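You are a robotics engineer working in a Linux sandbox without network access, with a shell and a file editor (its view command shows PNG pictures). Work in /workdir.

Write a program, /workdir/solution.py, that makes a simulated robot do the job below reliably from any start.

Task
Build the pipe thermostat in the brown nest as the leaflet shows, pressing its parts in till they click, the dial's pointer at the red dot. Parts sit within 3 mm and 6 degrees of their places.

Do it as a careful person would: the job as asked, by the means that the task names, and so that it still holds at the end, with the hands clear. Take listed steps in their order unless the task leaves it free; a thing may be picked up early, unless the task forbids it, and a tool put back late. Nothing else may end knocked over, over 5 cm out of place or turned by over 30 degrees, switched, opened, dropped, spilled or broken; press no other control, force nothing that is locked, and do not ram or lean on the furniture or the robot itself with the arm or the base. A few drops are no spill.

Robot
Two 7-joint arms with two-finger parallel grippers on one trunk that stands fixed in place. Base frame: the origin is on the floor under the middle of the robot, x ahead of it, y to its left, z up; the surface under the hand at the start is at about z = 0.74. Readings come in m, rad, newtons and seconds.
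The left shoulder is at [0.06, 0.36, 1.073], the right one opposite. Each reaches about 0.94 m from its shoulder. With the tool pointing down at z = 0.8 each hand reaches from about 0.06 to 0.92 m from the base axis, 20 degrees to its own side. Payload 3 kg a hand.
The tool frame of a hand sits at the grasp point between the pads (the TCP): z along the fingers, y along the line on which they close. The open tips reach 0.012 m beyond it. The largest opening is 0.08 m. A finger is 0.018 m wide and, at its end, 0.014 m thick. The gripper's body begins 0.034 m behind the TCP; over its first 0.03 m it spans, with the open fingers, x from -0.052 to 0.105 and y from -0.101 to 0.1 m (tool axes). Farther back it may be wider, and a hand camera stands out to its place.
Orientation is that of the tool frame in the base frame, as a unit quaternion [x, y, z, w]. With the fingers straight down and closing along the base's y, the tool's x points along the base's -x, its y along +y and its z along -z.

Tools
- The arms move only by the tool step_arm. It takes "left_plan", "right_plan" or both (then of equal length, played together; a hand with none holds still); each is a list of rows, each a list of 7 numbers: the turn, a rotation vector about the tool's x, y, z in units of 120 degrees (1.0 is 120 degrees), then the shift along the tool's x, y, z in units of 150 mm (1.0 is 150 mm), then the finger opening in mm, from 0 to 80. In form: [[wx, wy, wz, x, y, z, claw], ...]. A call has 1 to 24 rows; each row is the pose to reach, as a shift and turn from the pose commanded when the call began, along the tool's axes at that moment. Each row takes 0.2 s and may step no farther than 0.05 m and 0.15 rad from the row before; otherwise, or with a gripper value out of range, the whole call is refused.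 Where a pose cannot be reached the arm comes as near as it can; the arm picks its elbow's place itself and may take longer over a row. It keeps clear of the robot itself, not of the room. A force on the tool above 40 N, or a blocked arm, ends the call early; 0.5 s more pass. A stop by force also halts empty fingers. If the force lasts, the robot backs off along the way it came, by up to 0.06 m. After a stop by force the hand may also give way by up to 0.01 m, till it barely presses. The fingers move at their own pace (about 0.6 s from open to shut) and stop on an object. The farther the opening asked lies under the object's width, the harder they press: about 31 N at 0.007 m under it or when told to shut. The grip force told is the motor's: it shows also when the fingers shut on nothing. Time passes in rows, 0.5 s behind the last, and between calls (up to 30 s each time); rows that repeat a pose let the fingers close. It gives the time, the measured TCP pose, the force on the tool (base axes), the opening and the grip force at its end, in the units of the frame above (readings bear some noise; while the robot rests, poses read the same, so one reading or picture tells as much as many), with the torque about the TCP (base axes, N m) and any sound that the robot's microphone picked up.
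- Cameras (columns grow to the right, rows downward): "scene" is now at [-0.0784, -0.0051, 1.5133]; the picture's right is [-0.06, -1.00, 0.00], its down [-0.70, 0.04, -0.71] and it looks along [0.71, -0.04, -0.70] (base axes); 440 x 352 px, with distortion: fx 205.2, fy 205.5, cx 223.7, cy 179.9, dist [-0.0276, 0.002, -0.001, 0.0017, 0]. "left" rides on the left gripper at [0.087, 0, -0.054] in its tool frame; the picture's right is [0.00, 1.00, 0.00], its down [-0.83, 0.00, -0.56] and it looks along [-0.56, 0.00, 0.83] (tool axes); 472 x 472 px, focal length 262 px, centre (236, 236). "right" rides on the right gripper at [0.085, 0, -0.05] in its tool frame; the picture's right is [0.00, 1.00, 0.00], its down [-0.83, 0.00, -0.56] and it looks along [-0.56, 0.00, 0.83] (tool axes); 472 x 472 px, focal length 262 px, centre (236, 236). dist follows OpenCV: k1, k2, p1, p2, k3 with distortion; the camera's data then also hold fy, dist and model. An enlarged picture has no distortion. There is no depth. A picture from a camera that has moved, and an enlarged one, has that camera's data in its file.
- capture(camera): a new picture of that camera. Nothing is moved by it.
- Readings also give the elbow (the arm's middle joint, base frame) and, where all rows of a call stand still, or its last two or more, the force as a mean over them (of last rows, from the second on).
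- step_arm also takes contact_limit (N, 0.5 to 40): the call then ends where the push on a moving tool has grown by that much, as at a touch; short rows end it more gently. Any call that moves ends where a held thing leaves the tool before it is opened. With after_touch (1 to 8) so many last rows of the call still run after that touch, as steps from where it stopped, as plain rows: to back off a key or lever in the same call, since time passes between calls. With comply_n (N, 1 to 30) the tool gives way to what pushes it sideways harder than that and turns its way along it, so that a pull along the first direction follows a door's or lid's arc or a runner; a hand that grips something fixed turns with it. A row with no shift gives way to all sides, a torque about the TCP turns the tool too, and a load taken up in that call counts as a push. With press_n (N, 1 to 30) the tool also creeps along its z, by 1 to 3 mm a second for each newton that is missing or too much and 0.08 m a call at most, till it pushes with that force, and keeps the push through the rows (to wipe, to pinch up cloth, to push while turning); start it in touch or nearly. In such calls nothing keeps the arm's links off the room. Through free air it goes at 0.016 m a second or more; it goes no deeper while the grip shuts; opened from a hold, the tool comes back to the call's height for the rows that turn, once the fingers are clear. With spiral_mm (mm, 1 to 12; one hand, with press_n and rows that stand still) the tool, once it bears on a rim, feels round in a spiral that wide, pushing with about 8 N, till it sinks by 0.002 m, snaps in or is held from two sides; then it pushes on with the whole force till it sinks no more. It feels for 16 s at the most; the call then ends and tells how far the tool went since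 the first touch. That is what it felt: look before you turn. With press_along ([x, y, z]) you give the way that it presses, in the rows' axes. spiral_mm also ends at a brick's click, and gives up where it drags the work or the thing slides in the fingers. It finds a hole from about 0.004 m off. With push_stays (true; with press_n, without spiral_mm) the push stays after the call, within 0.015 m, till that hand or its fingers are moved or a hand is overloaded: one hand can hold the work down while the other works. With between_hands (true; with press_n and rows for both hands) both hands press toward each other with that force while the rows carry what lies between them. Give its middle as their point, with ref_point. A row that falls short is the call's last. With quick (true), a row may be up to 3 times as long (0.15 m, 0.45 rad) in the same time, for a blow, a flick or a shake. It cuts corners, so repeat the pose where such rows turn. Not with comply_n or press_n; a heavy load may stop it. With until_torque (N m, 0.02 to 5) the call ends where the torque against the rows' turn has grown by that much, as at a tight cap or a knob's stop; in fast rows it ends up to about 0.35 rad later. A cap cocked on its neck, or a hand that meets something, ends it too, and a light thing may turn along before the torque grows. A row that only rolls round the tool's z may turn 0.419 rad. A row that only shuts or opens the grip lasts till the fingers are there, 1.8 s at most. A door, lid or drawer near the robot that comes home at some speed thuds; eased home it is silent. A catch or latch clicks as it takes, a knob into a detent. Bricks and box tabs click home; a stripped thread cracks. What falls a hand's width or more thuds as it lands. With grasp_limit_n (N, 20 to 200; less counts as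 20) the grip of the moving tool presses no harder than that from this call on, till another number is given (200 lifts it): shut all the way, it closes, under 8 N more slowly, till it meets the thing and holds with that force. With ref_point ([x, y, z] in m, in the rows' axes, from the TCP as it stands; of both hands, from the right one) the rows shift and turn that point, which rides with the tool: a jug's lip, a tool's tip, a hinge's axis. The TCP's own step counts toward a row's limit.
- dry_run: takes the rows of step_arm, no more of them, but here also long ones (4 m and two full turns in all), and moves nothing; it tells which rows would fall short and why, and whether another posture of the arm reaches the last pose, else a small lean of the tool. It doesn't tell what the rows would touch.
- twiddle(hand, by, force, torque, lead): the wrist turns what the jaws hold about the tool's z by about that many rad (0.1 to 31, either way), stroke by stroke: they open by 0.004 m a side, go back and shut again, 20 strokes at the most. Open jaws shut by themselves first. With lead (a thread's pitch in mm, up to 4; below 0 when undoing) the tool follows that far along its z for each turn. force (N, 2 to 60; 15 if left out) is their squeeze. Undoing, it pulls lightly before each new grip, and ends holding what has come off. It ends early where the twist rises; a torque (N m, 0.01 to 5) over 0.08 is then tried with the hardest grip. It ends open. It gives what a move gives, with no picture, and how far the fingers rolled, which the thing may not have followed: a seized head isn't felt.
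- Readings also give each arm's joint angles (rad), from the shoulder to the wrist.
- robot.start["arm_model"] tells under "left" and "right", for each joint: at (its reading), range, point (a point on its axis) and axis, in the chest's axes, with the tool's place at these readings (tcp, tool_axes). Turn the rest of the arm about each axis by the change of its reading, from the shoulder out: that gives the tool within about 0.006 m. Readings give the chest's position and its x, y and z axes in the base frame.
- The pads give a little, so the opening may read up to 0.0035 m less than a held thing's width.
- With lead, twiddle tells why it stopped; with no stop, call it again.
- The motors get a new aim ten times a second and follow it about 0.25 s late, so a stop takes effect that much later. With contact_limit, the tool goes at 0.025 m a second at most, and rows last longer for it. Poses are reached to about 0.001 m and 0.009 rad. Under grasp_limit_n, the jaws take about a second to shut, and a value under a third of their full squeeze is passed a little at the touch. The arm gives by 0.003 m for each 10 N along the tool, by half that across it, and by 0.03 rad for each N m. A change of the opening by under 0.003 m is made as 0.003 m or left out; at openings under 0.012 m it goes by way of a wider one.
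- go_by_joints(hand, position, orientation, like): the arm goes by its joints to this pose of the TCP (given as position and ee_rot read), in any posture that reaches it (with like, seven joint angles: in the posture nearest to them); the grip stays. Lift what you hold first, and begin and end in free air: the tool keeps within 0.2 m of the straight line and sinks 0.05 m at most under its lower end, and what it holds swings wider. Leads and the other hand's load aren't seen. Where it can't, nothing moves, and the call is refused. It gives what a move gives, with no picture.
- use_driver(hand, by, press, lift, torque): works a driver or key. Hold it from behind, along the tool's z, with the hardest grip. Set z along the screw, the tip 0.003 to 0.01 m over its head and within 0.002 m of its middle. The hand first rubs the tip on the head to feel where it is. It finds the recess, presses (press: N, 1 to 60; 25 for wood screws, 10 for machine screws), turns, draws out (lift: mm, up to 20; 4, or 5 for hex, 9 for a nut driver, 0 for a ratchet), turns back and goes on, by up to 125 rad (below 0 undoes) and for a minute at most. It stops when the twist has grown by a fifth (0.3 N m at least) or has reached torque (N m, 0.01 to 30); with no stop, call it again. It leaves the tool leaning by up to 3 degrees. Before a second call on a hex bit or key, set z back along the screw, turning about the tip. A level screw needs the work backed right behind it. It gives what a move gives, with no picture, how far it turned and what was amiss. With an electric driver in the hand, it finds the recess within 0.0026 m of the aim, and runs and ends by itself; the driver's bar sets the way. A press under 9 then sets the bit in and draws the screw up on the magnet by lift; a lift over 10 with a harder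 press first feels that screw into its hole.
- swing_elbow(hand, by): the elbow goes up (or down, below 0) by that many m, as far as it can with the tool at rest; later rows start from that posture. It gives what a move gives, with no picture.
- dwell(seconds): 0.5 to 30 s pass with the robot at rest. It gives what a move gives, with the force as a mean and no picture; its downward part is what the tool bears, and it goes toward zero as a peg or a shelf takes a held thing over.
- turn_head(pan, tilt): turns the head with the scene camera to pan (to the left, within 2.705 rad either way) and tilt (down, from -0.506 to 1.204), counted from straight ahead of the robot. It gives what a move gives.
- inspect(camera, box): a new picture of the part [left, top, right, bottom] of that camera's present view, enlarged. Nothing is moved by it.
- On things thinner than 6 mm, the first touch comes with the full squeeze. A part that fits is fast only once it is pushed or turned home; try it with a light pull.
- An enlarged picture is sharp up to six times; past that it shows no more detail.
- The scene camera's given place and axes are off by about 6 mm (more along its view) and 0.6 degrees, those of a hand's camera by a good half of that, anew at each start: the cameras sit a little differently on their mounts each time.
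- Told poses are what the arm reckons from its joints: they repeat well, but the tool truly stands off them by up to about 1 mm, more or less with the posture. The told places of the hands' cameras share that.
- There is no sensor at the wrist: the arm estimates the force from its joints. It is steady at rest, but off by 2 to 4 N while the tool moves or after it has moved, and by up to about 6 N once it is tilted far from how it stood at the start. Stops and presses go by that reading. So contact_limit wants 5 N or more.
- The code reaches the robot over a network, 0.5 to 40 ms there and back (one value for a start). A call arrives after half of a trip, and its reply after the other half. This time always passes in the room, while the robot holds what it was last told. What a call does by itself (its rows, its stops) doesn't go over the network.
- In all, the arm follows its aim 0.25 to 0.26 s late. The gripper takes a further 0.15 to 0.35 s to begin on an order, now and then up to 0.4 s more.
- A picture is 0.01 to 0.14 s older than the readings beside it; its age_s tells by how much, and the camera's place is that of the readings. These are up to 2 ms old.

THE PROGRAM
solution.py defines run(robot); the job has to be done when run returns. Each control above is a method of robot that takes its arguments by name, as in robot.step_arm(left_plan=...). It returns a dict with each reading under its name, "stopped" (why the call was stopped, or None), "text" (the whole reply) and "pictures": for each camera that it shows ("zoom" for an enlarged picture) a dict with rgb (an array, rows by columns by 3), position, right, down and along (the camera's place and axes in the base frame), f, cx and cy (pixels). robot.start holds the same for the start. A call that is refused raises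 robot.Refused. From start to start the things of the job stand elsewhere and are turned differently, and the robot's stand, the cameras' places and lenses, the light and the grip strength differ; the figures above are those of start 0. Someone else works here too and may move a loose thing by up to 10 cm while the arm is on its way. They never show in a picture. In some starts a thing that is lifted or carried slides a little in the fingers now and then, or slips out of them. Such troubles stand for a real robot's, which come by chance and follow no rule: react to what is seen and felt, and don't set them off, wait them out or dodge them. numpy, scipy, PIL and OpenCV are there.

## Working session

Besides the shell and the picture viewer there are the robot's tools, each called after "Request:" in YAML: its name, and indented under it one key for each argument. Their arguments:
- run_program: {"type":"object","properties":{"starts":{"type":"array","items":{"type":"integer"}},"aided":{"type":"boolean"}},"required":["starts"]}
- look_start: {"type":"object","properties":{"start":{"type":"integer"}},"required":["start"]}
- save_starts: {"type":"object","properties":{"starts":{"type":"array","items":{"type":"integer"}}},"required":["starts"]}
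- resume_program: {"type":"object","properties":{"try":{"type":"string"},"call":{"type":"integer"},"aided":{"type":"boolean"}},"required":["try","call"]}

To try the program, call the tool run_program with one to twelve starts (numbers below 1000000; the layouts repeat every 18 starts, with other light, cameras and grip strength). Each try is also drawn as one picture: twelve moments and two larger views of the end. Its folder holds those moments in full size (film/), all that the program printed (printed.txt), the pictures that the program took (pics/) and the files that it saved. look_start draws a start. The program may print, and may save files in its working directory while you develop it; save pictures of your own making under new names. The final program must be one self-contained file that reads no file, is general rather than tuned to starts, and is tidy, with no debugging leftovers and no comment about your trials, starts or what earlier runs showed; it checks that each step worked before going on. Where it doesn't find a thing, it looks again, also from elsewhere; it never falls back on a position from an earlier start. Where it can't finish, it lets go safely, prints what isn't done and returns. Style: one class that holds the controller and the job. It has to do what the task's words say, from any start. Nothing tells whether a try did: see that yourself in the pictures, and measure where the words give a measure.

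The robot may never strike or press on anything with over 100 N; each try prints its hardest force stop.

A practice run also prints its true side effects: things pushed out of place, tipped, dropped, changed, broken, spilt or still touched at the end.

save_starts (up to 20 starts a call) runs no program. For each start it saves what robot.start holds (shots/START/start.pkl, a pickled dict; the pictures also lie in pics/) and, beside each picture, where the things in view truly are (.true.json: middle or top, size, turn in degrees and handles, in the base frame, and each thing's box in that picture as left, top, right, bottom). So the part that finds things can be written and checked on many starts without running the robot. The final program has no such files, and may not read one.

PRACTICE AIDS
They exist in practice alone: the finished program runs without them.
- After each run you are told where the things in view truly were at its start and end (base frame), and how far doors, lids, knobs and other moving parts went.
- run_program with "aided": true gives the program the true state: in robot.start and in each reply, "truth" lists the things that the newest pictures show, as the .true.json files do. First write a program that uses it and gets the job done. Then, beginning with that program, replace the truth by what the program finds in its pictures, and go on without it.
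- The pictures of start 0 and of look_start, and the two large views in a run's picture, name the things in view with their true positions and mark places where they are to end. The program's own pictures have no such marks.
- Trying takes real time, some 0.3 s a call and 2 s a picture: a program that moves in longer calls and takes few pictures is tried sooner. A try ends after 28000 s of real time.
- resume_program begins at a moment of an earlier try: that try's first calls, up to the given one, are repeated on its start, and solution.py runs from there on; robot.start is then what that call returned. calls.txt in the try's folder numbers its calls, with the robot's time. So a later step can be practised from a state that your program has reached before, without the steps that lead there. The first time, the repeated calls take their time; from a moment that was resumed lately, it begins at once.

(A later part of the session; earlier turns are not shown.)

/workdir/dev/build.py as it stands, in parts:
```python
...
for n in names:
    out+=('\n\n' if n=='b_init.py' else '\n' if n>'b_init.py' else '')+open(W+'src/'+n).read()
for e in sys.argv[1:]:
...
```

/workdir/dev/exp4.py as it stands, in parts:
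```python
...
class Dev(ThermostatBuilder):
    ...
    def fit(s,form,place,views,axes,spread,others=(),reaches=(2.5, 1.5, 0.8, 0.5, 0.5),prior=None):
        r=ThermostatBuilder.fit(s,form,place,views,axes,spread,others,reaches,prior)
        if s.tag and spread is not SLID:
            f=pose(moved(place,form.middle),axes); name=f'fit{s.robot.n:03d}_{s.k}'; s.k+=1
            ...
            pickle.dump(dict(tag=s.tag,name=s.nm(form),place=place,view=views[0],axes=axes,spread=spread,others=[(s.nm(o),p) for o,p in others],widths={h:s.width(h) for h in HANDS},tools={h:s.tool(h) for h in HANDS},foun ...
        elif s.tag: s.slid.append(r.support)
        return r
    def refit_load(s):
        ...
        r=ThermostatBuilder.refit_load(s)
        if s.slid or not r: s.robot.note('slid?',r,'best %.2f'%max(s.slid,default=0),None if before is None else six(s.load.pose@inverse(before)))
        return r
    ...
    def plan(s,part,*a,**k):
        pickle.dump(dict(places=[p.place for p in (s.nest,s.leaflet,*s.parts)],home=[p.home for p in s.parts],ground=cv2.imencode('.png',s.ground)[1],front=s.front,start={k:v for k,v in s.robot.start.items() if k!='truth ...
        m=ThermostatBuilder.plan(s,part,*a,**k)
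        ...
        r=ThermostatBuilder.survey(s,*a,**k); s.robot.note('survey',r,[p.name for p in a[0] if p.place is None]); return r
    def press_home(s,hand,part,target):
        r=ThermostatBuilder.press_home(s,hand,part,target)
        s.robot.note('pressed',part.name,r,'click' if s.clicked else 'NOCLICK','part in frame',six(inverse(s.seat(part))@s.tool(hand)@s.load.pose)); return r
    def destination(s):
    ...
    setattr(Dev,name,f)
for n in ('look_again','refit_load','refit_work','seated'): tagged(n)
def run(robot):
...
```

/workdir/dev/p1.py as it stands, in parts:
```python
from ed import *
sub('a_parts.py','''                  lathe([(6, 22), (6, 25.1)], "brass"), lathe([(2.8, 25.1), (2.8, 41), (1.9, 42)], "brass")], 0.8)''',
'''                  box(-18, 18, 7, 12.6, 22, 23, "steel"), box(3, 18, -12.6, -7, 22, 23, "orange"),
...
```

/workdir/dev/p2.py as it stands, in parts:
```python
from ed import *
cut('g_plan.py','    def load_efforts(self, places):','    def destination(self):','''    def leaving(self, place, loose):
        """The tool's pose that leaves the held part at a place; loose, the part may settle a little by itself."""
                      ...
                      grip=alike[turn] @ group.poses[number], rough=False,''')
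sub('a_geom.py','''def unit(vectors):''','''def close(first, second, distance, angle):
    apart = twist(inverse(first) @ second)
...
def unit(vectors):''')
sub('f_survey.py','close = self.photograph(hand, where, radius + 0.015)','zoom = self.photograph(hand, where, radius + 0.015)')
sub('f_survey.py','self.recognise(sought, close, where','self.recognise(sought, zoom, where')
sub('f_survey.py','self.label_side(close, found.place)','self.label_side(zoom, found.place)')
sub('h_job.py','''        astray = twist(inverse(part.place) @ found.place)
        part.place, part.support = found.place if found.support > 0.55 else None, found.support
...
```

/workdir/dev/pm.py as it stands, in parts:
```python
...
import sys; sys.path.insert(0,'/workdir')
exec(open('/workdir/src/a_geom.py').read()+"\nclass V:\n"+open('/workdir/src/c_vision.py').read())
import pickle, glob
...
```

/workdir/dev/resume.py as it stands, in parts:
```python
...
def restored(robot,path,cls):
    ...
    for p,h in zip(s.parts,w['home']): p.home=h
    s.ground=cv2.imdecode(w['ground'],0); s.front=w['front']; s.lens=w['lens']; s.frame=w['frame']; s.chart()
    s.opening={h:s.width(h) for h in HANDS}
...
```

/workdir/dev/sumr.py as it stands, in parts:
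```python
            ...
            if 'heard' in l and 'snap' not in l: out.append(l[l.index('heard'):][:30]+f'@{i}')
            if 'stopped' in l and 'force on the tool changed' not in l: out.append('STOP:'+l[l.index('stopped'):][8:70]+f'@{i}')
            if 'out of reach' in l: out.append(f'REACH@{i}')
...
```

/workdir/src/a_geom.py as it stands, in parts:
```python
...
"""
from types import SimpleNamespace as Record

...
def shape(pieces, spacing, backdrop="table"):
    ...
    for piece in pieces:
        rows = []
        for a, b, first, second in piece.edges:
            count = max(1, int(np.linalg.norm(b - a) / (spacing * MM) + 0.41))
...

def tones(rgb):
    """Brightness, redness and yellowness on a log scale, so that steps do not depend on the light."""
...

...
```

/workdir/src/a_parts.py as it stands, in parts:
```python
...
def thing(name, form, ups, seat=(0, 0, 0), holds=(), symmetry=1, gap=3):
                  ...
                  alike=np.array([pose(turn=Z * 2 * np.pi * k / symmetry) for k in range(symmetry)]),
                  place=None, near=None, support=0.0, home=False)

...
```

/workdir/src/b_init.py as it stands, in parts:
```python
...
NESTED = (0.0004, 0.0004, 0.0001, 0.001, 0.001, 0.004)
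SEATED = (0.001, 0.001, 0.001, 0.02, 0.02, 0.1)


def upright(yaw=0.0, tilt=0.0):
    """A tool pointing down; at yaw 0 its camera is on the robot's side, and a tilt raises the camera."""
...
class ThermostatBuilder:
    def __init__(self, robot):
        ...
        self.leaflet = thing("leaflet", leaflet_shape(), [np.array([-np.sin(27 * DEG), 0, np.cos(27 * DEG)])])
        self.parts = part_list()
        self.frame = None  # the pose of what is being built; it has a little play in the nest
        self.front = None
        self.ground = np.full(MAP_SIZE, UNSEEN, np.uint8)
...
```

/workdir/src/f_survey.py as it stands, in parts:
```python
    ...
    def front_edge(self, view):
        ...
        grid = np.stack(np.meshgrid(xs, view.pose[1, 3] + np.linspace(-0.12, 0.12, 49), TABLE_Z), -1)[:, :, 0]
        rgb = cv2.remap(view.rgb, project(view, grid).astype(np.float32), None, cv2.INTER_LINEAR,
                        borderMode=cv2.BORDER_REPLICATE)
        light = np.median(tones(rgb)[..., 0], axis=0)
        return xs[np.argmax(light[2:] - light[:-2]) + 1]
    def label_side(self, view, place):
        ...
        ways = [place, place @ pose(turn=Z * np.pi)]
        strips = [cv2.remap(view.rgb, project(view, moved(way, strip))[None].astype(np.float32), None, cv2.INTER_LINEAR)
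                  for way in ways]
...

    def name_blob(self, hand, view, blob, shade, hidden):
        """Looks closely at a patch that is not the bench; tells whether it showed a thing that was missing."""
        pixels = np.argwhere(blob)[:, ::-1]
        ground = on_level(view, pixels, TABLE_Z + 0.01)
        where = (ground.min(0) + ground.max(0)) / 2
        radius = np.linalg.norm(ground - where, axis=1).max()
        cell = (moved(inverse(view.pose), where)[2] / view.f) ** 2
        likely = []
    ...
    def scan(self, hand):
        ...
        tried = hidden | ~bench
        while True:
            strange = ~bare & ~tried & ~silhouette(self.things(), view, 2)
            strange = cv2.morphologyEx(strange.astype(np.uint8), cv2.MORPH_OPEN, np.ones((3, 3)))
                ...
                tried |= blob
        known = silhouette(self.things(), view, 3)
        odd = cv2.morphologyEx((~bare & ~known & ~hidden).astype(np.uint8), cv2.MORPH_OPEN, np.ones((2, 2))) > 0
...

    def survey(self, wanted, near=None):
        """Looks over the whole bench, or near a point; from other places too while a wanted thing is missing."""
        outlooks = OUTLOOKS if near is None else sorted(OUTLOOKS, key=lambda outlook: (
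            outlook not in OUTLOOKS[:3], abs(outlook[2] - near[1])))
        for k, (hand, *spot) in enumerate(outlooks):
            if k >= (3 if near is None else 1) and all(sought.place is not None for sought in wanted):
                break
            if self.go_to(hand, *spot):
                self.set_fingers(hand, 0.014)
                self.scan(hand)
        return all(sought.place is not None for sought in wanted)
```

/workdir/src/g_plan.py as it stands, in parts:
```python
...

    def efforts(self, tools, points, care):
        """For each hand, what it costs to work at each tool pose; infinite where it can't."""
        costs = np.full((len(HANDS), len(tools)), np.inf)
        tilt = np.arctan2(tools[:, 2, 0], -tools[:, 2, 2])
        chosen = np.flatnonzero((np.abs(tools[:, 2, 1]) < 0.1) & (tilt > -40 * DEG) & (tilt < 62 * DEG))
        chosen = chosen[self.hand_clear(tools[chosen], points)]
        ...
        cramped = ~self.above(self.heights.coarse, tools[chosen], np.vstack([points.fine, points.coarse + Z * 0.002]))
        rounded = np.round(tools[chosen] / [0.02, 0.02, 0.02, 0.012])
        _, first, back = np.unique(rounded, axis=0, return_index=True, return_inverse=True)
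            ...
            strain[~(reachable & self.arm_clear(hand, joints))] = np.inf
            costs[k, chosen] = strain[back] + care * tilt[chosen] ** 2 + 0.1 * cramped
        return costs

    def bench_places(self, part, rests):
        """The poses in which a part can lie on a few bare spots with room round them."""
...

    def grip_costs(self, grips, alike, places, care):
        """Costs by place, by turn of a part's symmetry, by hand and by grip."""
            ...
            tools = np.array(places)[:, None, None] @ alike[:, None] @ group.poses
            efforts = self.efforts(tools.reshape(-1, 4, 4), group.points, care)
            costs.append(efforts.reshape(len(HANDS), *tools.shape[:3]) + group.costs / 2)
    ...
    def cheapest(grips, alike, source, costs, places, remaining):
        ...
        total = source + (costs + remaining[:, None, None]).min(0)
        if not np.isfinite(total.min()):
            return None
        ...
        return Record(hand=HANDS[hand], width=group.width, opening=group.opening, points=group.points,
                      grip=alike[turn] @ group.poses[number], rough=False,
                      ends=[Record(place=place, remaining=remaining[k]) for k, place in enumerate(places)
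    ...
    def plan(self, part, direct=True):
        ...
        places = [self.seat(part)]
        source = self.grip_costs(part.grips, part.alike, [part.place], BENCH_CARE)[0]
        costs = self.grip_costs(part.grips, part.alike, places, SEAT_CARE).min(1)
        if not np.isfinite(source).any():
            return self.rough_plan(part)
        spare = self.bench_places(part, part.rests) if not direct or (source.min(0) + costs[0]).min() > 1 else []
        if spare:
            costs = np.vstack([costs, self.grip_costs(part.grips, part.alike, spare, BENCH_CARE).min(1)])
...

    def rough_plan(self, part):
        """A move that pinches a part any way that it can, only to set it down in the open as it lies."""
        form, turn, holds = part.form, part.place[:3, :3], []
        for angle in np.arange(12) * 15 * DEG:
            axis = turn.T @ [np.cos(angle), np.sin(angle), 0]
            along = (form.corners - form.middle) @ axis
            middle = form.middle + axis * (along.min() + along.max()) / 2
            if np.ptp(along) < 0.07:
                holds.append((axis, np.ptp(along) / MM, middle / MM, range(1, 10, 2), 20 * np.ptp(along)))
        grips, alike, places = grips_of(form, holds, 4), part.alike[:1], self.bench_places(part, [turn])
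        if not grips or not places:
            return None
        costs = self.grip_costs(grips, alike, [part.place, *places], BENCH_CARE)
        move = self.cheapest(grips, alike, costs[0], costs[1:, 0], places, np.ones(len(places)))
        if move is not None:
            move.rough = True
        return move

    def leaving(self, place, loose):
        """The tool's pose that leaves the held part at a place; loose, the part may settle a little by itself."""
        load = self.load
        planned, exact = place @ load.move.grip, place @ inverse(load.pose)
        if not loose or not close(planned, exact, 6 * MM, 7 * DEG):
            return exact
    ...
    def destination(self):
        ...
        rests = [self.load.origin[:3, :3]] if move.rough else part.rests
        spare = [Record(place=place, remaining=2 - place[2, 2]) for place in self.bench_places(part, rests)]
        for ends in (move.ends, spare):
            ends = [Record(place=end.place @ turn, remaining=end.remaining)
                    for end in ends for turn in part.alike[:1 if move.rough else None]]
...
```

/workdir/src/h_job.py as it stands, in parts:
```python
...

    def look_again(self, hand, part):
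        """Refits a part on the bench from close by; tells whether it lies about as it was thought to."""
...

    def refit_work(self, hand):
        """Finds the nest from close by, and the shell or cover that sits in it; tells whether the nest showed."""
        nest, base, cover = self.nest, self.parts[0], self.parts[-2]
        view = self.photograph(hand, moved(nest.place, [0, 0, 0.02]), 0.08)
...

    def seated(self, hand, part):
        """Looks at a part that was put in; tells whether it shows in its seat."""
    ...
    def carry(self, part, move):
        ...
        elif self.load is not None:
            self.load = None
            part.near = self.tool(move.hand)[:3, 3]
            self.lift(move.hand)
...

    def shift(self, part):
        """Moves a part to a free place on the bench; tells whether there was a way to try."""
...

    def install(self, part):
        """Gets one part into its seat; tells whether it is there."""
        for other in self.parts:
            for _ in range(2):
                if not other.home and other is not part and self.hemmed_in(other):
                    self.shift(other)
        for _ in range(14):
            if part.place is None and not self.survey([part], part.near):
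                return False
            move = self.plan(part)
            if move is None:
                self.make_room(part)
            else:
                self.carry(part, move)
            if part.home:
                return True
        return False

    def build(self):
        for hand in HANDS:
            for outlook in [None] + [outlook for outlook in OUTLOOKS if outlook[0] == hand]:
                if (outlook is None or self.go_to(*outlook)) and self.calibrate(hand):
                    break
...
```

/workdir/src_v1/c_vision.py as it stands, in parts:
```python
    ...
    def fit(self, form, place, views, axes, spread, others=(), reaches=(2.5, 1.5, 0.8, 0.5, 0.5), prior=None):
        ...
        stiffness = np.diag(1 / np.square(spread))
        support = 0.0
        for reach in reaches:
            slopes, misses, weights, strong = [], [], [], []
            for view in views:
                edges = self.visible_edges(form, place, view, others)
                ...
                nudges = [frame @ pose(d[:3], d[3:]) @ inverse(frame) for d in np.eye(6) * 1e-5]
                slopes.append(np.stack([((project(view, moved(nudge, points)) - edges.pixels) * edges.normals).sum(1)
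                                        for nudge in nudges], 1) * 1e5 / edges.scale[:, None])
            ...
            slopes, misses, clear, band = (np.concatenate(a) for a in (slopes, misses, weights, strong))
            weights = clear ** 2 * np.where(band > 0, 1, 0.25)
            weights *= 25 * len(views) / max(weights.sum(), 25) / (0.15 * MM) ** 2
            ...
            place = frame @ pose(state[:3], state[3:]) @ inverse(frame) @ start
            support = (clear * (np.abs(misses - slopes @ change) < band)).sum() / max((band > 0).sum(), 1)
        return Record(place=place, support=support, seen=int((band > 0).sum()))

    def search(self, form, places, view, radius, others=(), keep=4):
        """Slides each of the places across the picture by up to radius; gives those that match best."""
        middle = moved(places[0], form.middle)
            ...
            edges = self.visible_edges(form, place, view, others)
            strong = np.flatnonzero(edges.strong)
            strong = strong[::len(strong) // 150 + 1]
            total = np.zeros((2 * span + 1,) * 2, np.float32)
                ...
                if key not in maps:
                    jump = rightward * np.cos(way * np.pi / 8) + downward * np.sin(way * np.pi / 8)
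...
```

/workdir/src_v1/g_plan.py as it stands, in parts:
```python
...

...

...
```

View /workdir/view/m.png

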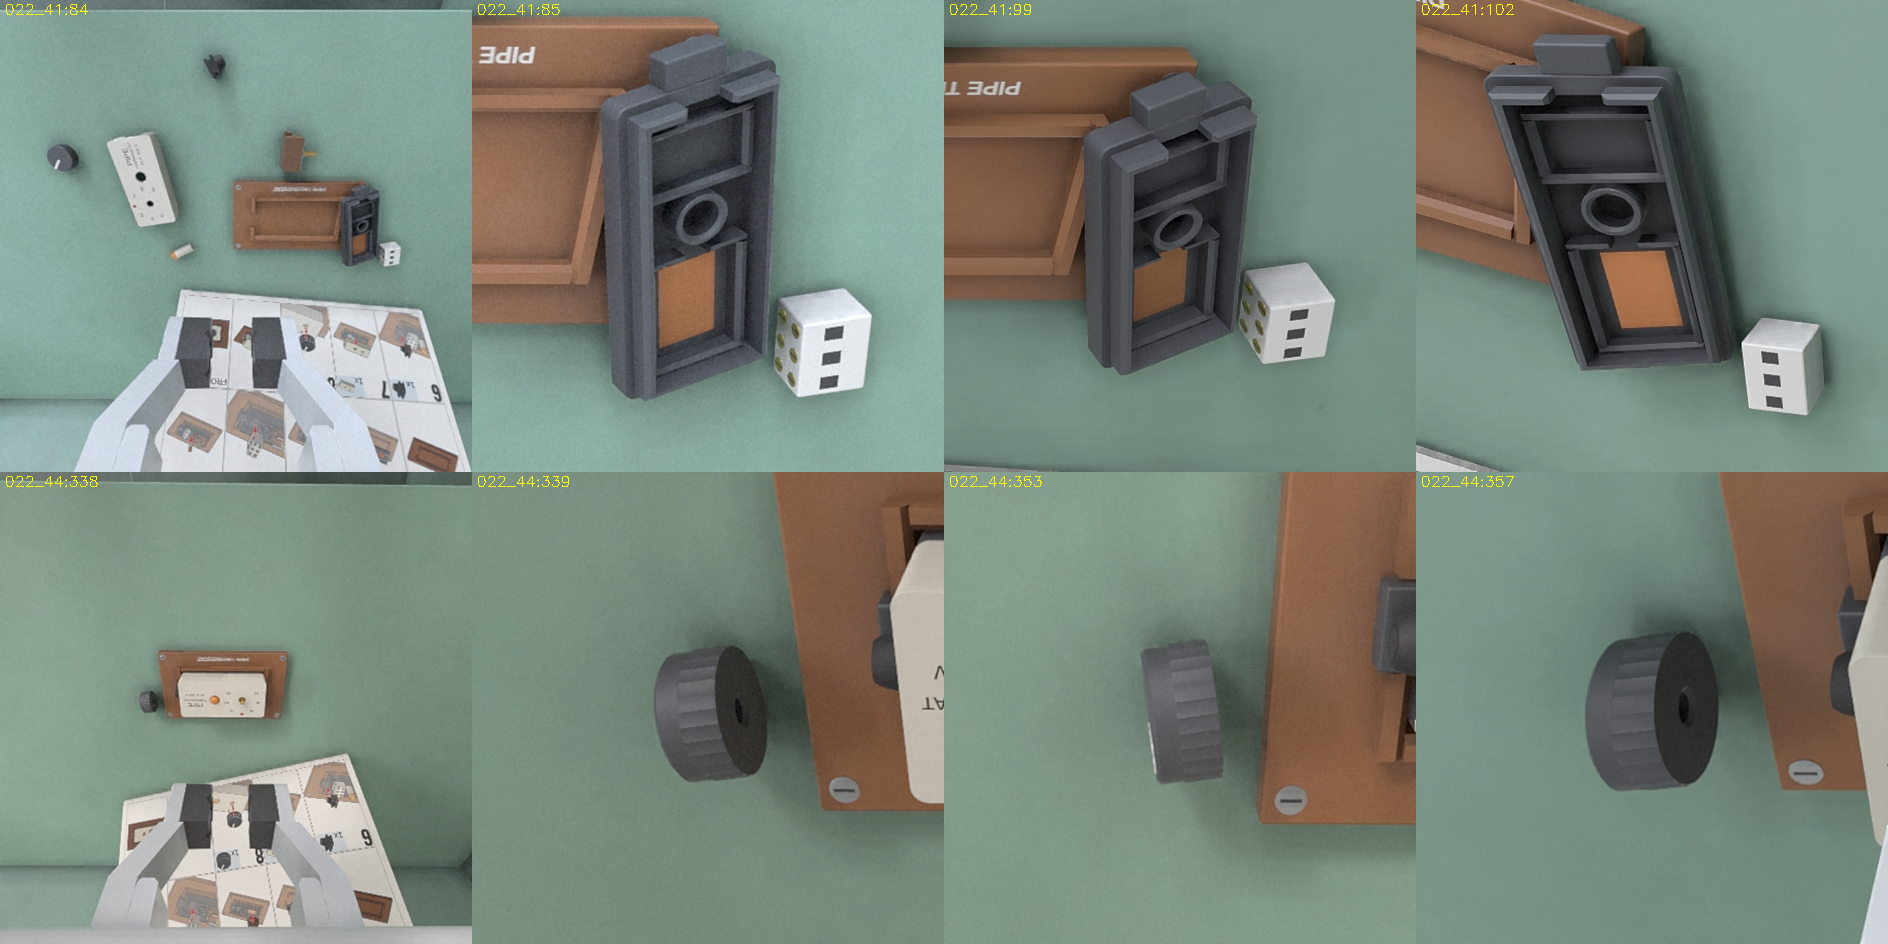

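```bash
cd /workdir; cp -r src src_v2; cd dev; cat > p3.py <<'EOF'
from ed import *
# ---- geometry
sub('a_geom.py','''def tones(rgb):''','''def tumbles(form, where):
    """Poses of a shape with its middle at a point, turned every way in steps of some 15 degrees."""
    angles = [(yaw * DEG, np.arccos(1 - (k + 0.5) / 70), 2.4 * k) for k in range(140) for yaw in range(0, 360, 15)]
    return [pose(where, turn) @ pose(-form.middle) for turn in Rotation.from_euler("ZYZ", angles).as_matrix()]


def patches(mask):
    """The connected patches of a mask that are more than specks, the largest first."""
    _, labels, stats, _ = cv2.connectedComponentsWithStats(
        cv2.morphologyEx(mask.astype(np.uint8), cv2.MORPH_OPEN, np.ones((3, 3))))
    return [labels == k for k in 1 + np.argsort(-stats[1:, 4]) if stats[k, 4] >= 25]


def extent(points):
    """The middle of some points, and how far they spread from it."""
    where = (points.min(0) + points.max(0)) / 2
    return where, np.linalg.norm(points - where, axis=1).max()


def sampled(view, points):
    """The colours that a view shows at a table of points."""
    return cv2.remap(view.rgb, project(view, points).astype(np.float32), None, cv2.INTER_LINEAR,
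                     borderMode=cv2.BORDER_REPLICATE)


def tones(rgb):''')
sub('a_parts.py','place=None, near=None, support=0.0, home=False)','place=None, near=None, support=0.0, clicked=False, presses=0, home=False)')
sub('b_init.py','''SEATED = (0.001, 0.001, 0.001, 0.02, 0.02, 0.1)
''','''SEATED = (0.001, 0.001, 0.001, 0.02, 0.02, 0.1)
SPUN = (0.0003, 0.0003, 0.0003, 0.002, 0.002, 0.3)
FALLEN = (0.01, 0.01, 0.01, 0.3, 0.3, 0.3)
''')
sub('b_init.py','''        self.parts = part_list()
''','''        self.parts = part_list()
        self.base, *_, self.cover, self.dial = self.parts
''')
sub('b_init.py','''        self.load = None
''','''        self.strays = []  # patches on the bench that are no known thing
        self.record = None  # how the nest looked before the present part
        self.load = None
''')
# ---- vision
sub('c_vision.py','''            slopes, misses, weights, strong = [], [], [], []
''','''            rows = []
''')
cut('c_vision.py','                slopes.append(np.stack(','            weights = clear ** 2','''                slopes = np.stack([((project(view, moved(nudge, points)) - edges.pixels) * edges.normals).sum(1)
                                   for nudge in nudges], 1) * 1e5 / edges.scale[:, None]
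                rows.append((slopes, offset / edges.scale, clear, np.maximum(0.4 * MM, 1.2 / edges.scale), edges.strong,
                             form.under[edges.chosen] >= 0))
            if not rows:
                return Record(place=place, support=0.0, seen=0, evidence=0.0)
            slopes, misses, clear, band, strong, marks = map(np.concatenate, zip(*rows))
''')
sub('c_vision.py','weights = clear ** 2 * np.where(band > 0, 1, 0.25)','weights = clear ** 2 * np.where(strong, 1, 0.25)')
sub('c_vision.py','''        support = 0.0
        for reach''','''        for reach''')
sub('c_vision.py','''            support = (clear * (np.abs(misses - slopes @ change) < band)).sum() / max((band > 0).sum(), 1)
        return Record(place=place, support=support, seen=int((band > 0).sum()))
''','''        met = clear * (np.abs(misses - slopes @ change) < band)
        doubt = min(0.6 + met[marks].mean(), 1.0) if marks.sum() > 20 else 1.0
        return Record(place=place, support=doubt * met[strong].sum() / max(strong.sum(), 1), seen=int(strong.sum()),
                      evidence=(met - np.where(strong, 0.45, 0.3)).sum())
''')
sub('c_vision.py','''    def search(self, form, places, view, radius, others=(), keep=4):
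        """Slides each of the places across the picture by up to radius; gives those that match best."""''',
'''    def search(self, form, places, view, radius, others=(), keep=4, any_backdrop=False):
        """Slides each of the places across the picture by up to radius; gives those that match best."""''')
sub('c_vision.py','''            strong = np.flatnonzero(edges.strong)
''','''            strong = np.flatnonzero(edges.strong | any_backdrop)
            if any_backdrop:
                edges.step[form.under[edges.chosen] < 0] = 0
''')
sub('c_vision.py','''                    jump = rightward * np.cos(way * np.pi / 8) + downward * np.sin(way * np.pi / 8)
                    match = jump @ edges.step[k] / (edges.step[k] @ edges.step[k])
''','''                    jump, across = (rightward * np.cos(angle) + downward * np.sin(angle)
                                    for angle in (way * np.pi / 8, (way + 4) * np.pi / 8))
                    if edges.step[k].any():
                        match = jump @ edges.step[k] / (edges.step[k] @ edges.step[k])
                    else:
                        match = 1.5 * (np.linalg.norm(jump, axis=-1) - np.linalg.norm(across, axis=-1))
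''')
# ---- survey
sub('f_survey.py','''        rgb = cv2.remap(view.rgb, project(view, grid).astype(np.float32), None, cv2.INTER_LINEAR,
                        borderMode=cv2.BORDER_REPLICATE)
        light = np.median(tones(rgb)[..., 0], axis=0)''','''        light = np.median(tones(sampled(view, grid))[..., 0], axis=0)''')
cut('f_survey.py','        strips = [cv2.remap','    def name_blob','''        return max(ways, key=lambda way: sampled(view, moved(way, strip)[None])[..., 2].mean())

''')
sub('f_survey.py','''        pixels = np.argwhere(blob)[:, ::-1]
        ground = on_level(view, pixels, TABLE_Z + 0.01)
        where = (ground.min(0) + ground.max(0)) / 2
        radius = np.linalg.norm(ground - where, axis=1).max()
''','''        where, radius = extent(on_level(view, np.argwhere(blob)[:, ::-1], TABLE_Z + 0.01))
''')
cut('f_survey.py','        while True:\n            strange','        known = silhouette','''        while blobs := patches(~bare & ~tried & ~silhouette(self.things(), view, 2)):
            if not self.name_blob(hand, view, blobs[0], shade, hidden):
                tried |= blobs[0]
                self.strays.append(extent(on_level(view, np.argwhere(blobs[0])[:, ::-1], TABLE_Z + 0.01)))
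''')
cut('f_survey.py','    def survey(self',None,'''    def survey(self, wanted, near=None):
        """Looks over the whole bench, or near a point; from other places too while a wanted thing is missing."""
        outlooks = OUTLOOKS if near is None else sorted(OUTLOOKS, key=lambda outlook: (
            outlook not in OUTLOOKS[:3], abs(outlook[2] - near[1])))
        self.strays = []
        for k, (hand, *spot) in enumerate(outlooks):
            if k >= (3 if near is None else 1) and all(sought.place is not None for sought in wanted):
                break
            if self.go_to(hand, *spot):
                self.set_fingers(hand, 0.014)
                self.scan(hand)
            if near is not None and k in (1, len(outlooks) - 1) and wanted[0].place is None:
                self.hunt(wanted[0])
        return all(sought.place is not None for sought in wanted)

    # ---------------------------------------------------------------------- parts that fell

    def watch_nest(self, hand, grid=None):
        """The tones of the nest and all in it from above, laid out on a grid; None if the hand can't get there."""
        if grid is None:
            grid = moved(self.nest.place, np.moveaxis(np.mgrid[-92:93, -56:57, 20:21][..., 0], 0, -1) * MM)
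        middle = grid.mean((0, 1))
        if not self.go_to(hand, middle[0] - 0.01, middle[1], TABLE_Z + 0.21, 0):
            return None
        self.set_fingers(hand, 0.014)
        view = self.photograph(hand, middle, 0.115)
        view.rgb = cv2.GaussianBlur(view.rgb, (0, 0), 1.2)
        return Record(hand=hand, grid=grid, tone=tones(sampled(view, grid)))

    def changes(self):
        """The spots in the nest that no longer look as they did before the present part."""
        now = self.record and self.watch_nest(self.record.hand, self.record.grid)
        if now is None:
            return []
        change = now.tone - self.record.tone
        change = np.linalg.norm(change - np.median(change, axis=(0, 1)), axis=-1)
        return [extent(now.grid[patch]) for patch in patches(change > 0.25)[:2]]

    def views_round(self, where, radius):
        """Up to three close pictures of a spot from different sides."""
        hand, views = "left" if where[1] > 0.05 else "right", []
        self.use(hand)
        for yaw in (0, 75, -75, 40, -40, 120, -120):
            if len(views) < 3 and self.travel(hand, pose(where) @ upright(yaw * DEG, -8 * DEG) @ pose(-Z * 0.14)):
                views.append(self.photograph(hand, where, radius))
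        return views

    def fit_fallen(self, part, views, where, radius):
        """The best fit of a part that lies any way within radius of a point."""
        form, others = part.form, self.things(without=part)
        guesses = self.search(form, tumbles(form, where), views[0], radius, keep=14, any_backdrop=True)
        fits = []
        for guess in guesses:
            sight = moved(guess, form.middle) - views[0].pose[:3, 3]
            fits += [self.fit(form, pose(sight / sight[2] * rise * MM) @ guess, views, np.eye(3), FALLEN, others, (4, 2.5, 1.5))
                     for rise in range(-4, 37, 8)]
        fits = [self.fit(form, fit.place, views, np.eye(3), FALLEN, others, (2.5, 1.5, 1, 0.8, 0.5, 0.5))
                for fit in sorted(fits, key=lambda fit: -fit.evidence)[:12]]
        return max(fits, key=lambda fit: fit.evidence, default=Record(evidence=0.0))

    def hunt(self, part):
        """Looks for a part that lies any way, on the bench or in the nest, at the spots where something new shows."""
        spots = [spot for spot in self.strays if spot[0][0] < FARTHEST and np.linalg.norm(spot[0][:2] - part.near[:2]) < 0.3]
        spots = sorted(spots + self.changes(), key=lambda spot: np.linalg.norm(spot[0][:2] - part.near[:2]))
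        best = Record(evidence=0.0)
        for _ in range(3):
            if not spots or best.evidence > 0 and best.support > 0.7:
                break
            where, radius = spots[0]
            leeway = min(abs(radius - 0.8 * part.form.radius) + 0.012, 0.07)
            spots = [spot for spot in spots if np.linalg.norm(spot[0][:2] - where[:2]) > 0.7 * leeway]
            views = self.views_round(where, part.form.radius + leeway)
            if views:
                best = max(best, self.fit_fallen(part, views, where, leeway), key=lambda fit: fit.evidence)
        if best.evidence > 0 and best.support > 0.45:
            part.place, part.support = best.place, best.support
''')
# ---- planning
sub('g_plan.py','''    def efforts(self, tools, points, care):
        """For each hand, what it costs to work at each tool pose; infinite where it can't."""''','''    def efforts(self, tools, points, care, lean=0.1):
        """For each hand, what it costs to work at each tool pose; infinite where it can't."""''')
sub('g_plan.py','(np.abs(tools[:, 2, 1]) < 0.1)','(np.abs(tools[:, 2, 1]) < lean)')
sub('g_plan.py','''        rounded = np.round(''','''        shallow = ~self.above(self.heights.fine + 2.5 * MM, tools[chosen], points.fine)
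        awkward = care * (tilt[chosen] ** 2 + 4 * tools[chosen, 2, 1] ** 2 + 0.15 * shallow) + 0.1 * cramped
        rounded = np.round(''')
sub('g_plan.py','strain[back] + care * tilt[chosen] ** 2 + 0.1 * cramped','strain[back] + awkward')
cut('g_plan.py','    def bench_places(self','    def grip_costs','''    def free_spots(self, part):
        """A few bare spots of the bench with room for a part."""
        empty = (self.heights.plain < TABLE_Z + MM).astype(np.uint8)
        room = cv2.distanceTransform(empty, cv2.DIST_L2, 5) * MM
        bare = cv2.distanceTransform(empty & (self.ground == BARE), cv2.DIST_L2, 5) * MM
        grid = map_grid()
        merit = np.where(bare > part.form.radius + 0.025, np.minimum(room, 0.12), -np.inf)
        best = [(merit - 0.4 * np.linalg.norm(grid - (self.front + 0.08, y), axis=-1)).argmax() for y in (-0.2, 0, 0.2)]
        return [grid.reshape(-1, 2)[k] for k in set(best) if np.isfinite(merit.flat[k])]

    @staticmethod
    def bench_places(part, rests, spots):
        """The poses in which a part can be set down on these spots."""
        return [resting(part.form, turn, spot, yaw * DEG) for spot in spots for turn in rests
                for yaw in range(0, 360 // len(part.alike) if abs(turn[2, 2]) > 0.99 else 360, 30)]

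''')
sub('g_plan.py','def grip_costs(self, grips, alike, places, care):','def grip_costs(self, grips, alike, places, care, lean=0.1):')
sub('g_plan.py','group.points, care)','group.points, care, lean)')
sub('g_plan.py','grip=alike[turn] @ group.poses[number], rough=False,','grip=alike[turn] @ group.poses[number], cost=total.min(), rough=False,')
sub('g_plan.py','''        source = self.grip_costs(part.grips, part.alike, [part.place], BENCH_CARE)[0]
        costs = self.grip_costs(part.grips, part.alike, places, SEAT_CARE).min(1)
''','''        source = self.grip_costs(part.grips, part.alike, [part.place], BENCH_CARE, 0.6)[0]
        costs = self.grip_costs(part.grips, part.alike, places, SEAT_CARE).min(1)
        costs[costs > 2.5] = np.inf
''')
sub('g_plan.py','''        spare = self.bench_places(part, part.rests) if not direct or (source.min(0) + costs[0]).min() > 1 else []
''','''        roundabout = not direct or (source.min(0) + costs[0]).min() > 1
        spare = self.bench_places(part, part.rests, self.free_spots(part)) if roundabout else []
''')
cut('g_plan.py','    def rough_plan(self','    def leaving(self','''    def rough_plan(self, part):
        """A move that pinches a part any way that it can and sets it down in the open, tipped up if it fell over."""
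        form, turn, alike, spots = part.form, part.place[:3, :3], part.alike[:1], self.free_spots(part)
        top = form.middle + turn[2] * max(((form.corners - form.middle) @ turn[2]).max() - 0.012, 0)
        tips = np.array([0, -30, 30, -60, 60, -75, 75, -90, 90] if len(part.rests) == 1 else [0]) * DEG
        moves = []
        for angle in np.arange(12) * 15 * DEG:
            axis = turn.T @ [np.cos(angle), np.sin(angle), 0]
            along = (form.corners - top) @ axis
            middle = top + axis * (along.min() + along.max()) / 2
            if np.ptp(along) > 0.07 or not spots:
                continue
            grips = grips_of(form, [(axis, np.ptp(along) / MM, middle / MM, range(1, 10, 2), 20 * np.ptp(along))], 4)
            places = np.array(self.bench_places(part, turn @ Rotation.from_rotvec(np.outer(tips, axis)).as_matrix(), spots))
            costs = self.grip_costs(grips, alike, [part.place, *places], BENCH_CARE)
            remaining = 1 + np.arccos(places[:, 2, 2].clip(-1, 1)) + 0.8 * np.abs(places[:, 2, 1])
            moves.append(self.cheapest(grips, alike, costs[0], costs[1:, 0], places, remaining))
        move = min(filter(None, moves), key=lambda move: move.cost, default=None)
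        if move is not None:
            move.rough = True
        return move

''')
sub('g_plan.py','''        spare = [Record(place=place, remaining=2 - place[2, 2]) for place in self.bench_places(part, rests)]
''','''        spare = [Record(place=place, remaining=2 - place[2, 2])
                 for place in self.bench_places(part, rests, self.free_spots(part))]
''')
sub('g_plan.py','if not np.isfinite(total.min()):','if not np.isfinite(total).any():')
# ---- job
cut('h_job.py','    def look_again(self','    def refit_work(self','''    def refit(self, part, place, view, axes, spread, others, reaches=(2.5, 1.5, 0.8, 0.5, 0.5)):
        """Fits a part near a pose; the round dial is also tried turned, for where its pointer shows."""
        found = self.fit(part.form, place, [view], axes, spread, others, reaches)
        if part is self.dial:
            spins = [self.fit(part.form, found.place @ pose(turn=Z * yaw * DEG), [view], found.place[:3, :3], SPUN, others,
                              (1.2, 0.6)) for yaw in range(0, 360, 8)]
            spun = self.fit(part.form, max(spins, key=lambda fit: fit.support).place, [view], axes, spread, others, reaches)
            if spun.support > found.support + 0.04:
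                return spun
        return found

    def look_again(self, hand, part):
        """Refits a loose part from close by; tells whether it lies about as it was thought to."""
        where = moved(part.place, part.form.middle)
        view = self.photograph(hand, where, part.form.radius + 0.015)
        others = [self.fingers(hand), *self.things(without=part)]
        found = same = self.refit(part, part.place, view, np.eye(3), LYING, others, (4, 2.5, 1.5, 0.8, 0.5, 0.5))
        if same.support < 0.8:
            found = max(same, self.recognise(part, view, where, 0.015, others),
                        key=lambda fit: fit.support + 0.05 * (fit is same))
        unmoved = close(part.place, found.place, 6 * MM, 6 * DEG)
        part.place = found.place if found.support > min(0.55, 0.7 * part.support) else None
        part.support = found.support
        return part.place is not None and unmoved

    def refit_load(self):
        """Finds how the held part sits between the pads, where it may have slid; tells whether it showed."""
        if not self.holding() or self.load.move.rough:
            return False
        load = self.load
        form, tool = load.part.form, self.tool(load.hand)
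        view = self.photograph(load.hand, moved(tool @ load.pose, form.middle), form.radius + 0.015)
        others = [self.fingers(load.hand), *self.things()]
        found = self.refit(load.part, tool @ load.pose, view, tool[:3, :3], HELD, others)
        for doubt, gain, *grid in SLIDES:
            if found.support < doubt * load.support:
                slides = [tool @ pose([x * MM, 0, z * MM], Y * turn * DEG) @ load.pose for x, z, turn in product(*grid)]
                slides.sort(key=lambda slide: -self.fit(form, slide, [view], tool[:3, :3], SLID, others, (3,)).support)
                slid = max((self.fit(form, slide, [view], tool[:3, :3], SLID, others, (4, 2.5, 1.5, 0.8, 0.5, 0.5))
                            for slide in slides[:18]), key=lambda fit: fit.support)
                found = slid if slid.support > found.support + gain else found
        if found.support > 0.45:
            load.pose, load.support = inverse(tool) @ found.place, found.support
        return found.support > 0.45

''')
sub('a_geom.py','from types import','from itertools import product\nfrom types import')
sub('b_init.py','''FALLEN = (0.01''','''SLIDES = [(0.88, 0.06, (-4, 0, 4), (-1, 4), (-12, 0, 12)),
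          (0.6, 0.3, range(-15, 16, 5), range(-5, 21, 5), range(-60, 61, 15))]
FALLEN = (0.01''')
sub('h_job.py','nest, base, cover = self.nest, self.parts[0], self.parts[-2]','nest, base, cover = self.nest, self.base, self.cover')
cut('h_job.py','    def seated(self','    def shift(self','''    def lodged(self, part):
        """The turn of its symmetry with which a part sits about in its seat, or None."""
        return next((turn for turn in part.alike if part.place is not None
                     and close(self.seat(part) @ turn, part.place, 3.5 * MM, (180 if part.clicked else 10) * DEG)), None)

    def check(self, hand, part):
        """Looks at a part that was pressed in; it is home if it clicked, or stays in for two presses, and sits right."""
        self.refit_work(hand)
        seat = self.seat(part)
        view = self.photograph(hand, moved(seat, part.form.middle), part.form.radius + 0.01)
        found = self.refit(part, seat, view, np.eye(3), SEATED, [self.fingers(hand), *self.things(without=part)])
        shows = found.support > 0.35
        right = close(seat, found.place, 2.5 * MM, (2.5 if part is self.dial else 4) * DEG)
        part.place, part.near, part.support = found.place if shows else None, seat[:3, 3], found.support
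        part.home = (part.clicked or part.presses > 1 or part is self.base) and right if shows else part.clicked
        self.move_frame(self.frame)

    # ----------------------------------------------------------------------------- handling

    def grasp(self, part, move):
        """Closes the fingers on a part; tells whether they hold it, and otherwise leaves them clear of it."""
        hand = move.hand
        part.near = moved(part.place, part.form.middle)
        self.chart()
        self.use(hand)
        self.set_fingers(hand, move.opening)
        if not self.travel(hand, raised(part.place @ move.grip, HOVER)) or not self.look_again(hand, part):
            return False
        origin, part.place = part.place, None
        if self.slide(hand, raised(origin @ move.grip, 0.035), 0.005) and self.lower(hand, origin @ move.grip) < 2.5 * MM:
            self.set_fingers(hand, 0)
            if self.width(hand) > 6 * MM and (move.rough or abs(self.width(hand) - move.width) < 3 * MM):
                self.load = Record(hand=hand, part=part, move=move, origin=origin, pose=inverse(move.grip),
                                   width=self.width(hand), support=0.95)
                return True
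            self.set_fingers(hand, move.opening)
        self.lift(hand)
        return False

    def let_go(self):
        load, self.load = self.load, None
        self.ease(load.hand)
        self.set_fingers(load.hand, load.move.opening)
        self.lift(load.hand)

    def put_down(self, place):
        """Sets the held part on the bench, if the way there is clear."""
        load, hand, part = self.load, self.load.hand, self.load.part
        if not self.travel(hand, raised(self.leaving(place, True), HOVER)):
            return
        seen = self.refit_load()
        if not self.holding() or not np.isfinite(self.load_efforts([place], [True])[0]):
            return
        target = self.leaving(place, True)
        if self.lower(hand, raised(target, 0.008)) < 2 * MM and self.holding():
            self.lower(hand, raised(target, -MM), 0.002, 6)
        if not self.holding():
            return
        if self.tool(hand)[2, 3] - target[2, 3] < (0.007 if seen else 0.025):
            part.near = moved(target @ load.pose, part.form.middle)
            part.place, part.support = pose((part.near - moved(place, part.form.middle)) * (1, 1, 0)) @ place, 0.9
            self.let_go()
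            part.place = part.place if seen else None
        else:
            cv2.circle(self.ground, [int(k) for k in cells(place[:3, 3])[::-1]], 30, CLUTTER, -1)
            self.lift(hand)

    def press_home(self, place):
        """Feeds the held part into its seat and presses it; tells whether it went all the way."""
        load, hand, part = self.load, self.load.hand, self.load.part

        def short():
            return self.holding() and (self.tool(hand) @ load.pose)[2, 3] - place[2, 3] > 3.2 * MM

        self.clicked = False
        self.slide(hand, raised(place @ inverse(load.pose), -2 * MM), 0.0015, contact_limit=6)
        if short():
            self.push(hand, 7, 8, comply_n=2)
        if short():
            self.refit_load()
        if short():
            self.push(hand, 10, 4, spiral_mm=3)
        if self.holding() and not short():
            self.push(hand, 10 if part is self.base else 28, 12, comply_n=3)
            if not self.clicked and part is not self.base:
                self.push(hand, 30, 8, comply_n=3)
                self.play(hand, [raised(self.aim[hand], -k * MM) for k in (1, 2, 3, 3)])
        part.clicked |= self.clicked
        if part.clicked or self.holding() and not short():
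            part.presses += 1
            return True
        self.ease(hand)
        return False

    def insert(self, place):
        """Takes the held part to its seat and leaves it there, if it goes in."""
        load, hand, part = self.load, self.load.hand, self.load.part
        turn = inverse(self.seat(part)) @ place
        if not self.travel(hand, raised(place @ inverse(load.pose), HOVER)):
            return
        for height in (LOW, ENTRY):
            ready = self.refit_load() and self.refit_work(hand)
            place = self.seat(part) @ turn
            if not (ready and np.isfinite(self.load_efforts([place], [False])[0])
                    and self.lower(hand, raised(place @ inverse(load.pose), height), 0.003) < 2 * MM):
                break
        else:
            if self.press_home(place):
                part.place = place
                self.let_go()
                self.check(hand, part)
                return
        if self.holding():
            self.lift(hand)

    def adjust(self, part, move):
        """Takes hold of a part that is in its seat, without lifting it, turns it right and presses it if need be."""
        place = self.seat(part) @ self.lodged(part)
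        if self.grasp(part, move):
            origin, hand = self.load.origin, move.hand
            turn = Z * np.clip(twist(place @ inverse(origin))[5], -0.5, 0.5)
            self.slide(hand, pose(origin[:3, 3], turn) @ pose(-origin[:3, 3]) @ self.aim[hand], 0.002)
            if not part.clicked:
                self.press_home(place)
            part.place = place
            self.let_go()
            self.check(hand, part)

    def carry(self, part, move):
        """Picks a part and leaves it in its seat or on the bench, unless it gets away."""
        if not self.grasp(part, move):
            return
        part.clicked, part.presses = False, 0
        self.lift(move.hand)
        for attempt in range(6):
            self.refit_load()
            move.ends = move.ends if attempt < 3 else []
            end = self.destination() if self.holding() else None
            if end is None:
                break
            (self.put_down if end.remaining else self.insert)(end.place)
        if self.holding():
            self.set_aside()
        if self.load is not None:
            self.note_loss()

    def set_aside(self):
        """Lowers a part that fits nowhere, as it hangs, till it or the hand touches the bench, and lets it go."""
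        hand, part = self.load.hand, self.load.part
        for spot in [*self.free_spots(part), part.near[:2]]:
            if not self.holding() or self.travel(hand, pose([*spot, TABLE_Z + 0.09], self.aim[hand][:3, :3])):
                break
        if self.holding():
            self.lower(hand, raised(self.aim[hand], TABLE_Z - self.aim[hand][2, 3]), 0.003, 6)
            part.near = self.tool(hand)[:3, 3]
            self.let_go()

    def note_loss(self):
        """The part has left the fingers: it is somewhere below, and it may have moved its neighbours."""
        load, self.load = self.load, None
        load.part.near = self.tool(load.hand)[:3, 3]
        self.lift(load.hand)
        for other in self.parts:
            if not other.home and other.place is not None and np.linalg.norm(other.place[:2, 3] - load.part.near[:2]) < 0.13:
                other.near, other.place = other.place[:3, 3], None

    # ------------------------------------------------------------------------------ the job

''')
cut('h_job.py','    def install(self','    def build(self','''    def install(self, part):
        """Gets one part into its seat; tells whether it is there."""
        self.record = self.watch_nest(min(HANDS, key=lambda hand: np.linalg.norm(self.aim[hand][:3, 3] - self.nest.place[:3, 3])))
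        for other in self.parts:
            for _ in range(2):
                if not other.home and other is not part and self.hemmed_in(other):
                    self.shift(other)
        for _ in range(16):
            if part.place is None and not self.survey([part], self.nest.place[:3, 3] if part.near is None else part.near):
                return False
            move = self.plan(part)
            if move is None:
                self.make_room(part)
            elif part is not self.base and self.lodged(part) is not None:
                self.adjust(part, move)
            else:
                self.carry(part, move)
            if part.home:
                return True
        return False

''')
sub('f_survey.py','self.hunt(wanted[0])','self.hunt(wanted[0], near)')
sub('f_survey.py','def hunt(self, part):','def hunt(self, part, near):')
sub('f_survey.py','np.linalg.norm(spot[0][:2] - part.near[:2]) < 0.3]','np.linalg.norm(spot[0][:2] - near[:2]) < 0.3]')
sub('f_survey.py','np.linalg.norm(spot[0][:2] - part.near[:2]))','np.linalg.norm(spot[0][:2] - near[:2]))')
EOF
python p3.py
python - <<'EOF'
t=open('exp4.py').read()
t=t.replace("if s.tag and spread is not SLID:","if s.tag and spread is not SLID and spread is not SPUN:").replace("elif s.tag: s.slid.append(r.support)","elif s.tag and spread is SLID: s.slid.append(r.support)")
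t=t.replace("frame=s.frame,part=part.name)","frame=s.frame,part=part.name,record=s.record)")
t=t.replace("""    def press_home(s,hand,part,target):
        r=ThermostatBuilder.press_home(s,hand,part,target)
""","""    def fit_fallen(s,part,views,where,radius):
        t=time.time(); r=ThermostatBuilder.fit_fallen(s,part,views,where,radius)
        name=f'hunt{s.robot.n:03d}'; pickle.dump(dict(name=part.name,views=views,where=where,radius=radius,places=[p.place for p in (s.nest,s.leaflet,*s.parts)],found=r),open(name+'.pkl','wb'))
        s.robot.note(name,part.name,np.round(where,3),round(radius,3),len(views),'e%.0f'%r.evidence,*(['s%.2f n%d'%(r.support,r.seen),np.round(moved(r.place,part.form.middle),3),'up',np.round(r.place[2,:3],2)] if r.evidence else []),'%.0fs'%(time.time()-t)); return r
    def watch_nest(s,hand,grid=None):
        r=ThermostatBuilder.watch_nest(s,hand,grid)
        if grid is not None: pickle.dump((s.record,r),open(f'diff{s.robot.n:03d}.pkl','wb'))
        return r
    def changes(s):
        r=ThermostatBuilder.changes(s); s.robot.note('changes',[(np.round(w,3).tolist(),round(q,3)) for w,q in r],'strays',[(np.round(w[:2],3).tolist(),round(q,3)) for w,q in s.strays]); return r
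    def adjust(s,part,move):
        s.robot.note('ADJUST',part.name); return ThermostatBuilder.adjust(s,part,move)
    def press_home(s,place):
        hand,part=s.load.hand,s.load.part
        r=ThermostatBuilder.press_home(s,place)
""")
t=t.replace("'refit_work','seated'","'refit_work','check'").replace("if s.slid or not r:","if s.load and s.holding() and not s.load.move.rough and (s.slid or not r):")
open('exp4.py','w').write(t)
t=open('sumr.py').read()
t=t.replace("elif 'seated' in l and l.startswith('##'): out.append(re.search(r's\\d\\.\\d\\d',l)[0])","elif ' check ' in l and l.startswith('##'): out.append(re.search(r's\\d\\.\\d\\d',l)[0]+('/%.1f°'%eval(l[l.index('['):])[5] if 'dial' in l else ''))\n        elif l.startswith('## hunt'): out.append('HUNT<'+l[7:]+'>')\n        elif l.startswith('## ADJUST'): out.append('ADJUST')\n        elif l.startswith('## INJECT'): out.append('INJECT')")
t=t.replace("if 'stopped' in l and 'force on the tool changed' not in l:","if 'left the tool' in l: out.append(f'DROP@{i}')\n            elif 'stopped' in l and 'force on the tool changed' not in l:")
open('sumr.py','w').write(t)
t=open('resume.py').read()
t=t.replace("s.frame=w['frame'];","s.frame=w['frame']; s.record=w.get('record');")
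t+='''def go_on(robot,path,lost=None,stop=None,cls=Dev):
    s=restored(robot,path,cls); t=time.time(); rec=s.record
    try:
        if lost:
            part=next(p for p in s.parts if p.name==lost[0]); part.place=None; s.load=Record(part=part,hand=lost[1]); s.opening[lost[1]]=0; s.chart(); s.note_loss()
            s.survey([part],part.near)
        for p in s.parts:
            if not p.home and not s.install(p) or p.name==stop: break
    except Exception: print(traceback.format_exc()[-900:])
    print('home',''.join(str(int(p.home)) for p in s.parts),'%.0fs'%(time.time()-t))
'''
open('resume.py','w').write(t)
EOF
ls ../runs/022_start41/world* ../runs/022_start44/world* | tr '\n' ' '
echo "def run(robot): go_on(robot,'022_start41/world051.pkl',('base shell','left'),'base shell')" > exp6.py
```

```text
../runs/022_start41/world024.pkl ../runs/022_start41/world049.pkl ../runs/022_start44/world026.pkl ../runs/022_start44/world033.pkl ../runs/022_start44/world055.pkl ../runs/022_start44/world071.pkl ../runs/022_start44/world087.pkl ../runs/022_start44/world108.pkl ../runs/022_start44/world124.pkl ../runs/022_start44/world145.pkl ../runs/022_start44/world167.pkl ../runs/022_start44/world183.pkl ../runs/022_start44/world203.pkl ../runs/022_start44/world227.pkl ../runs/022_start44/world259.pkl ../runs/022_start44/world283.pkl 
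```

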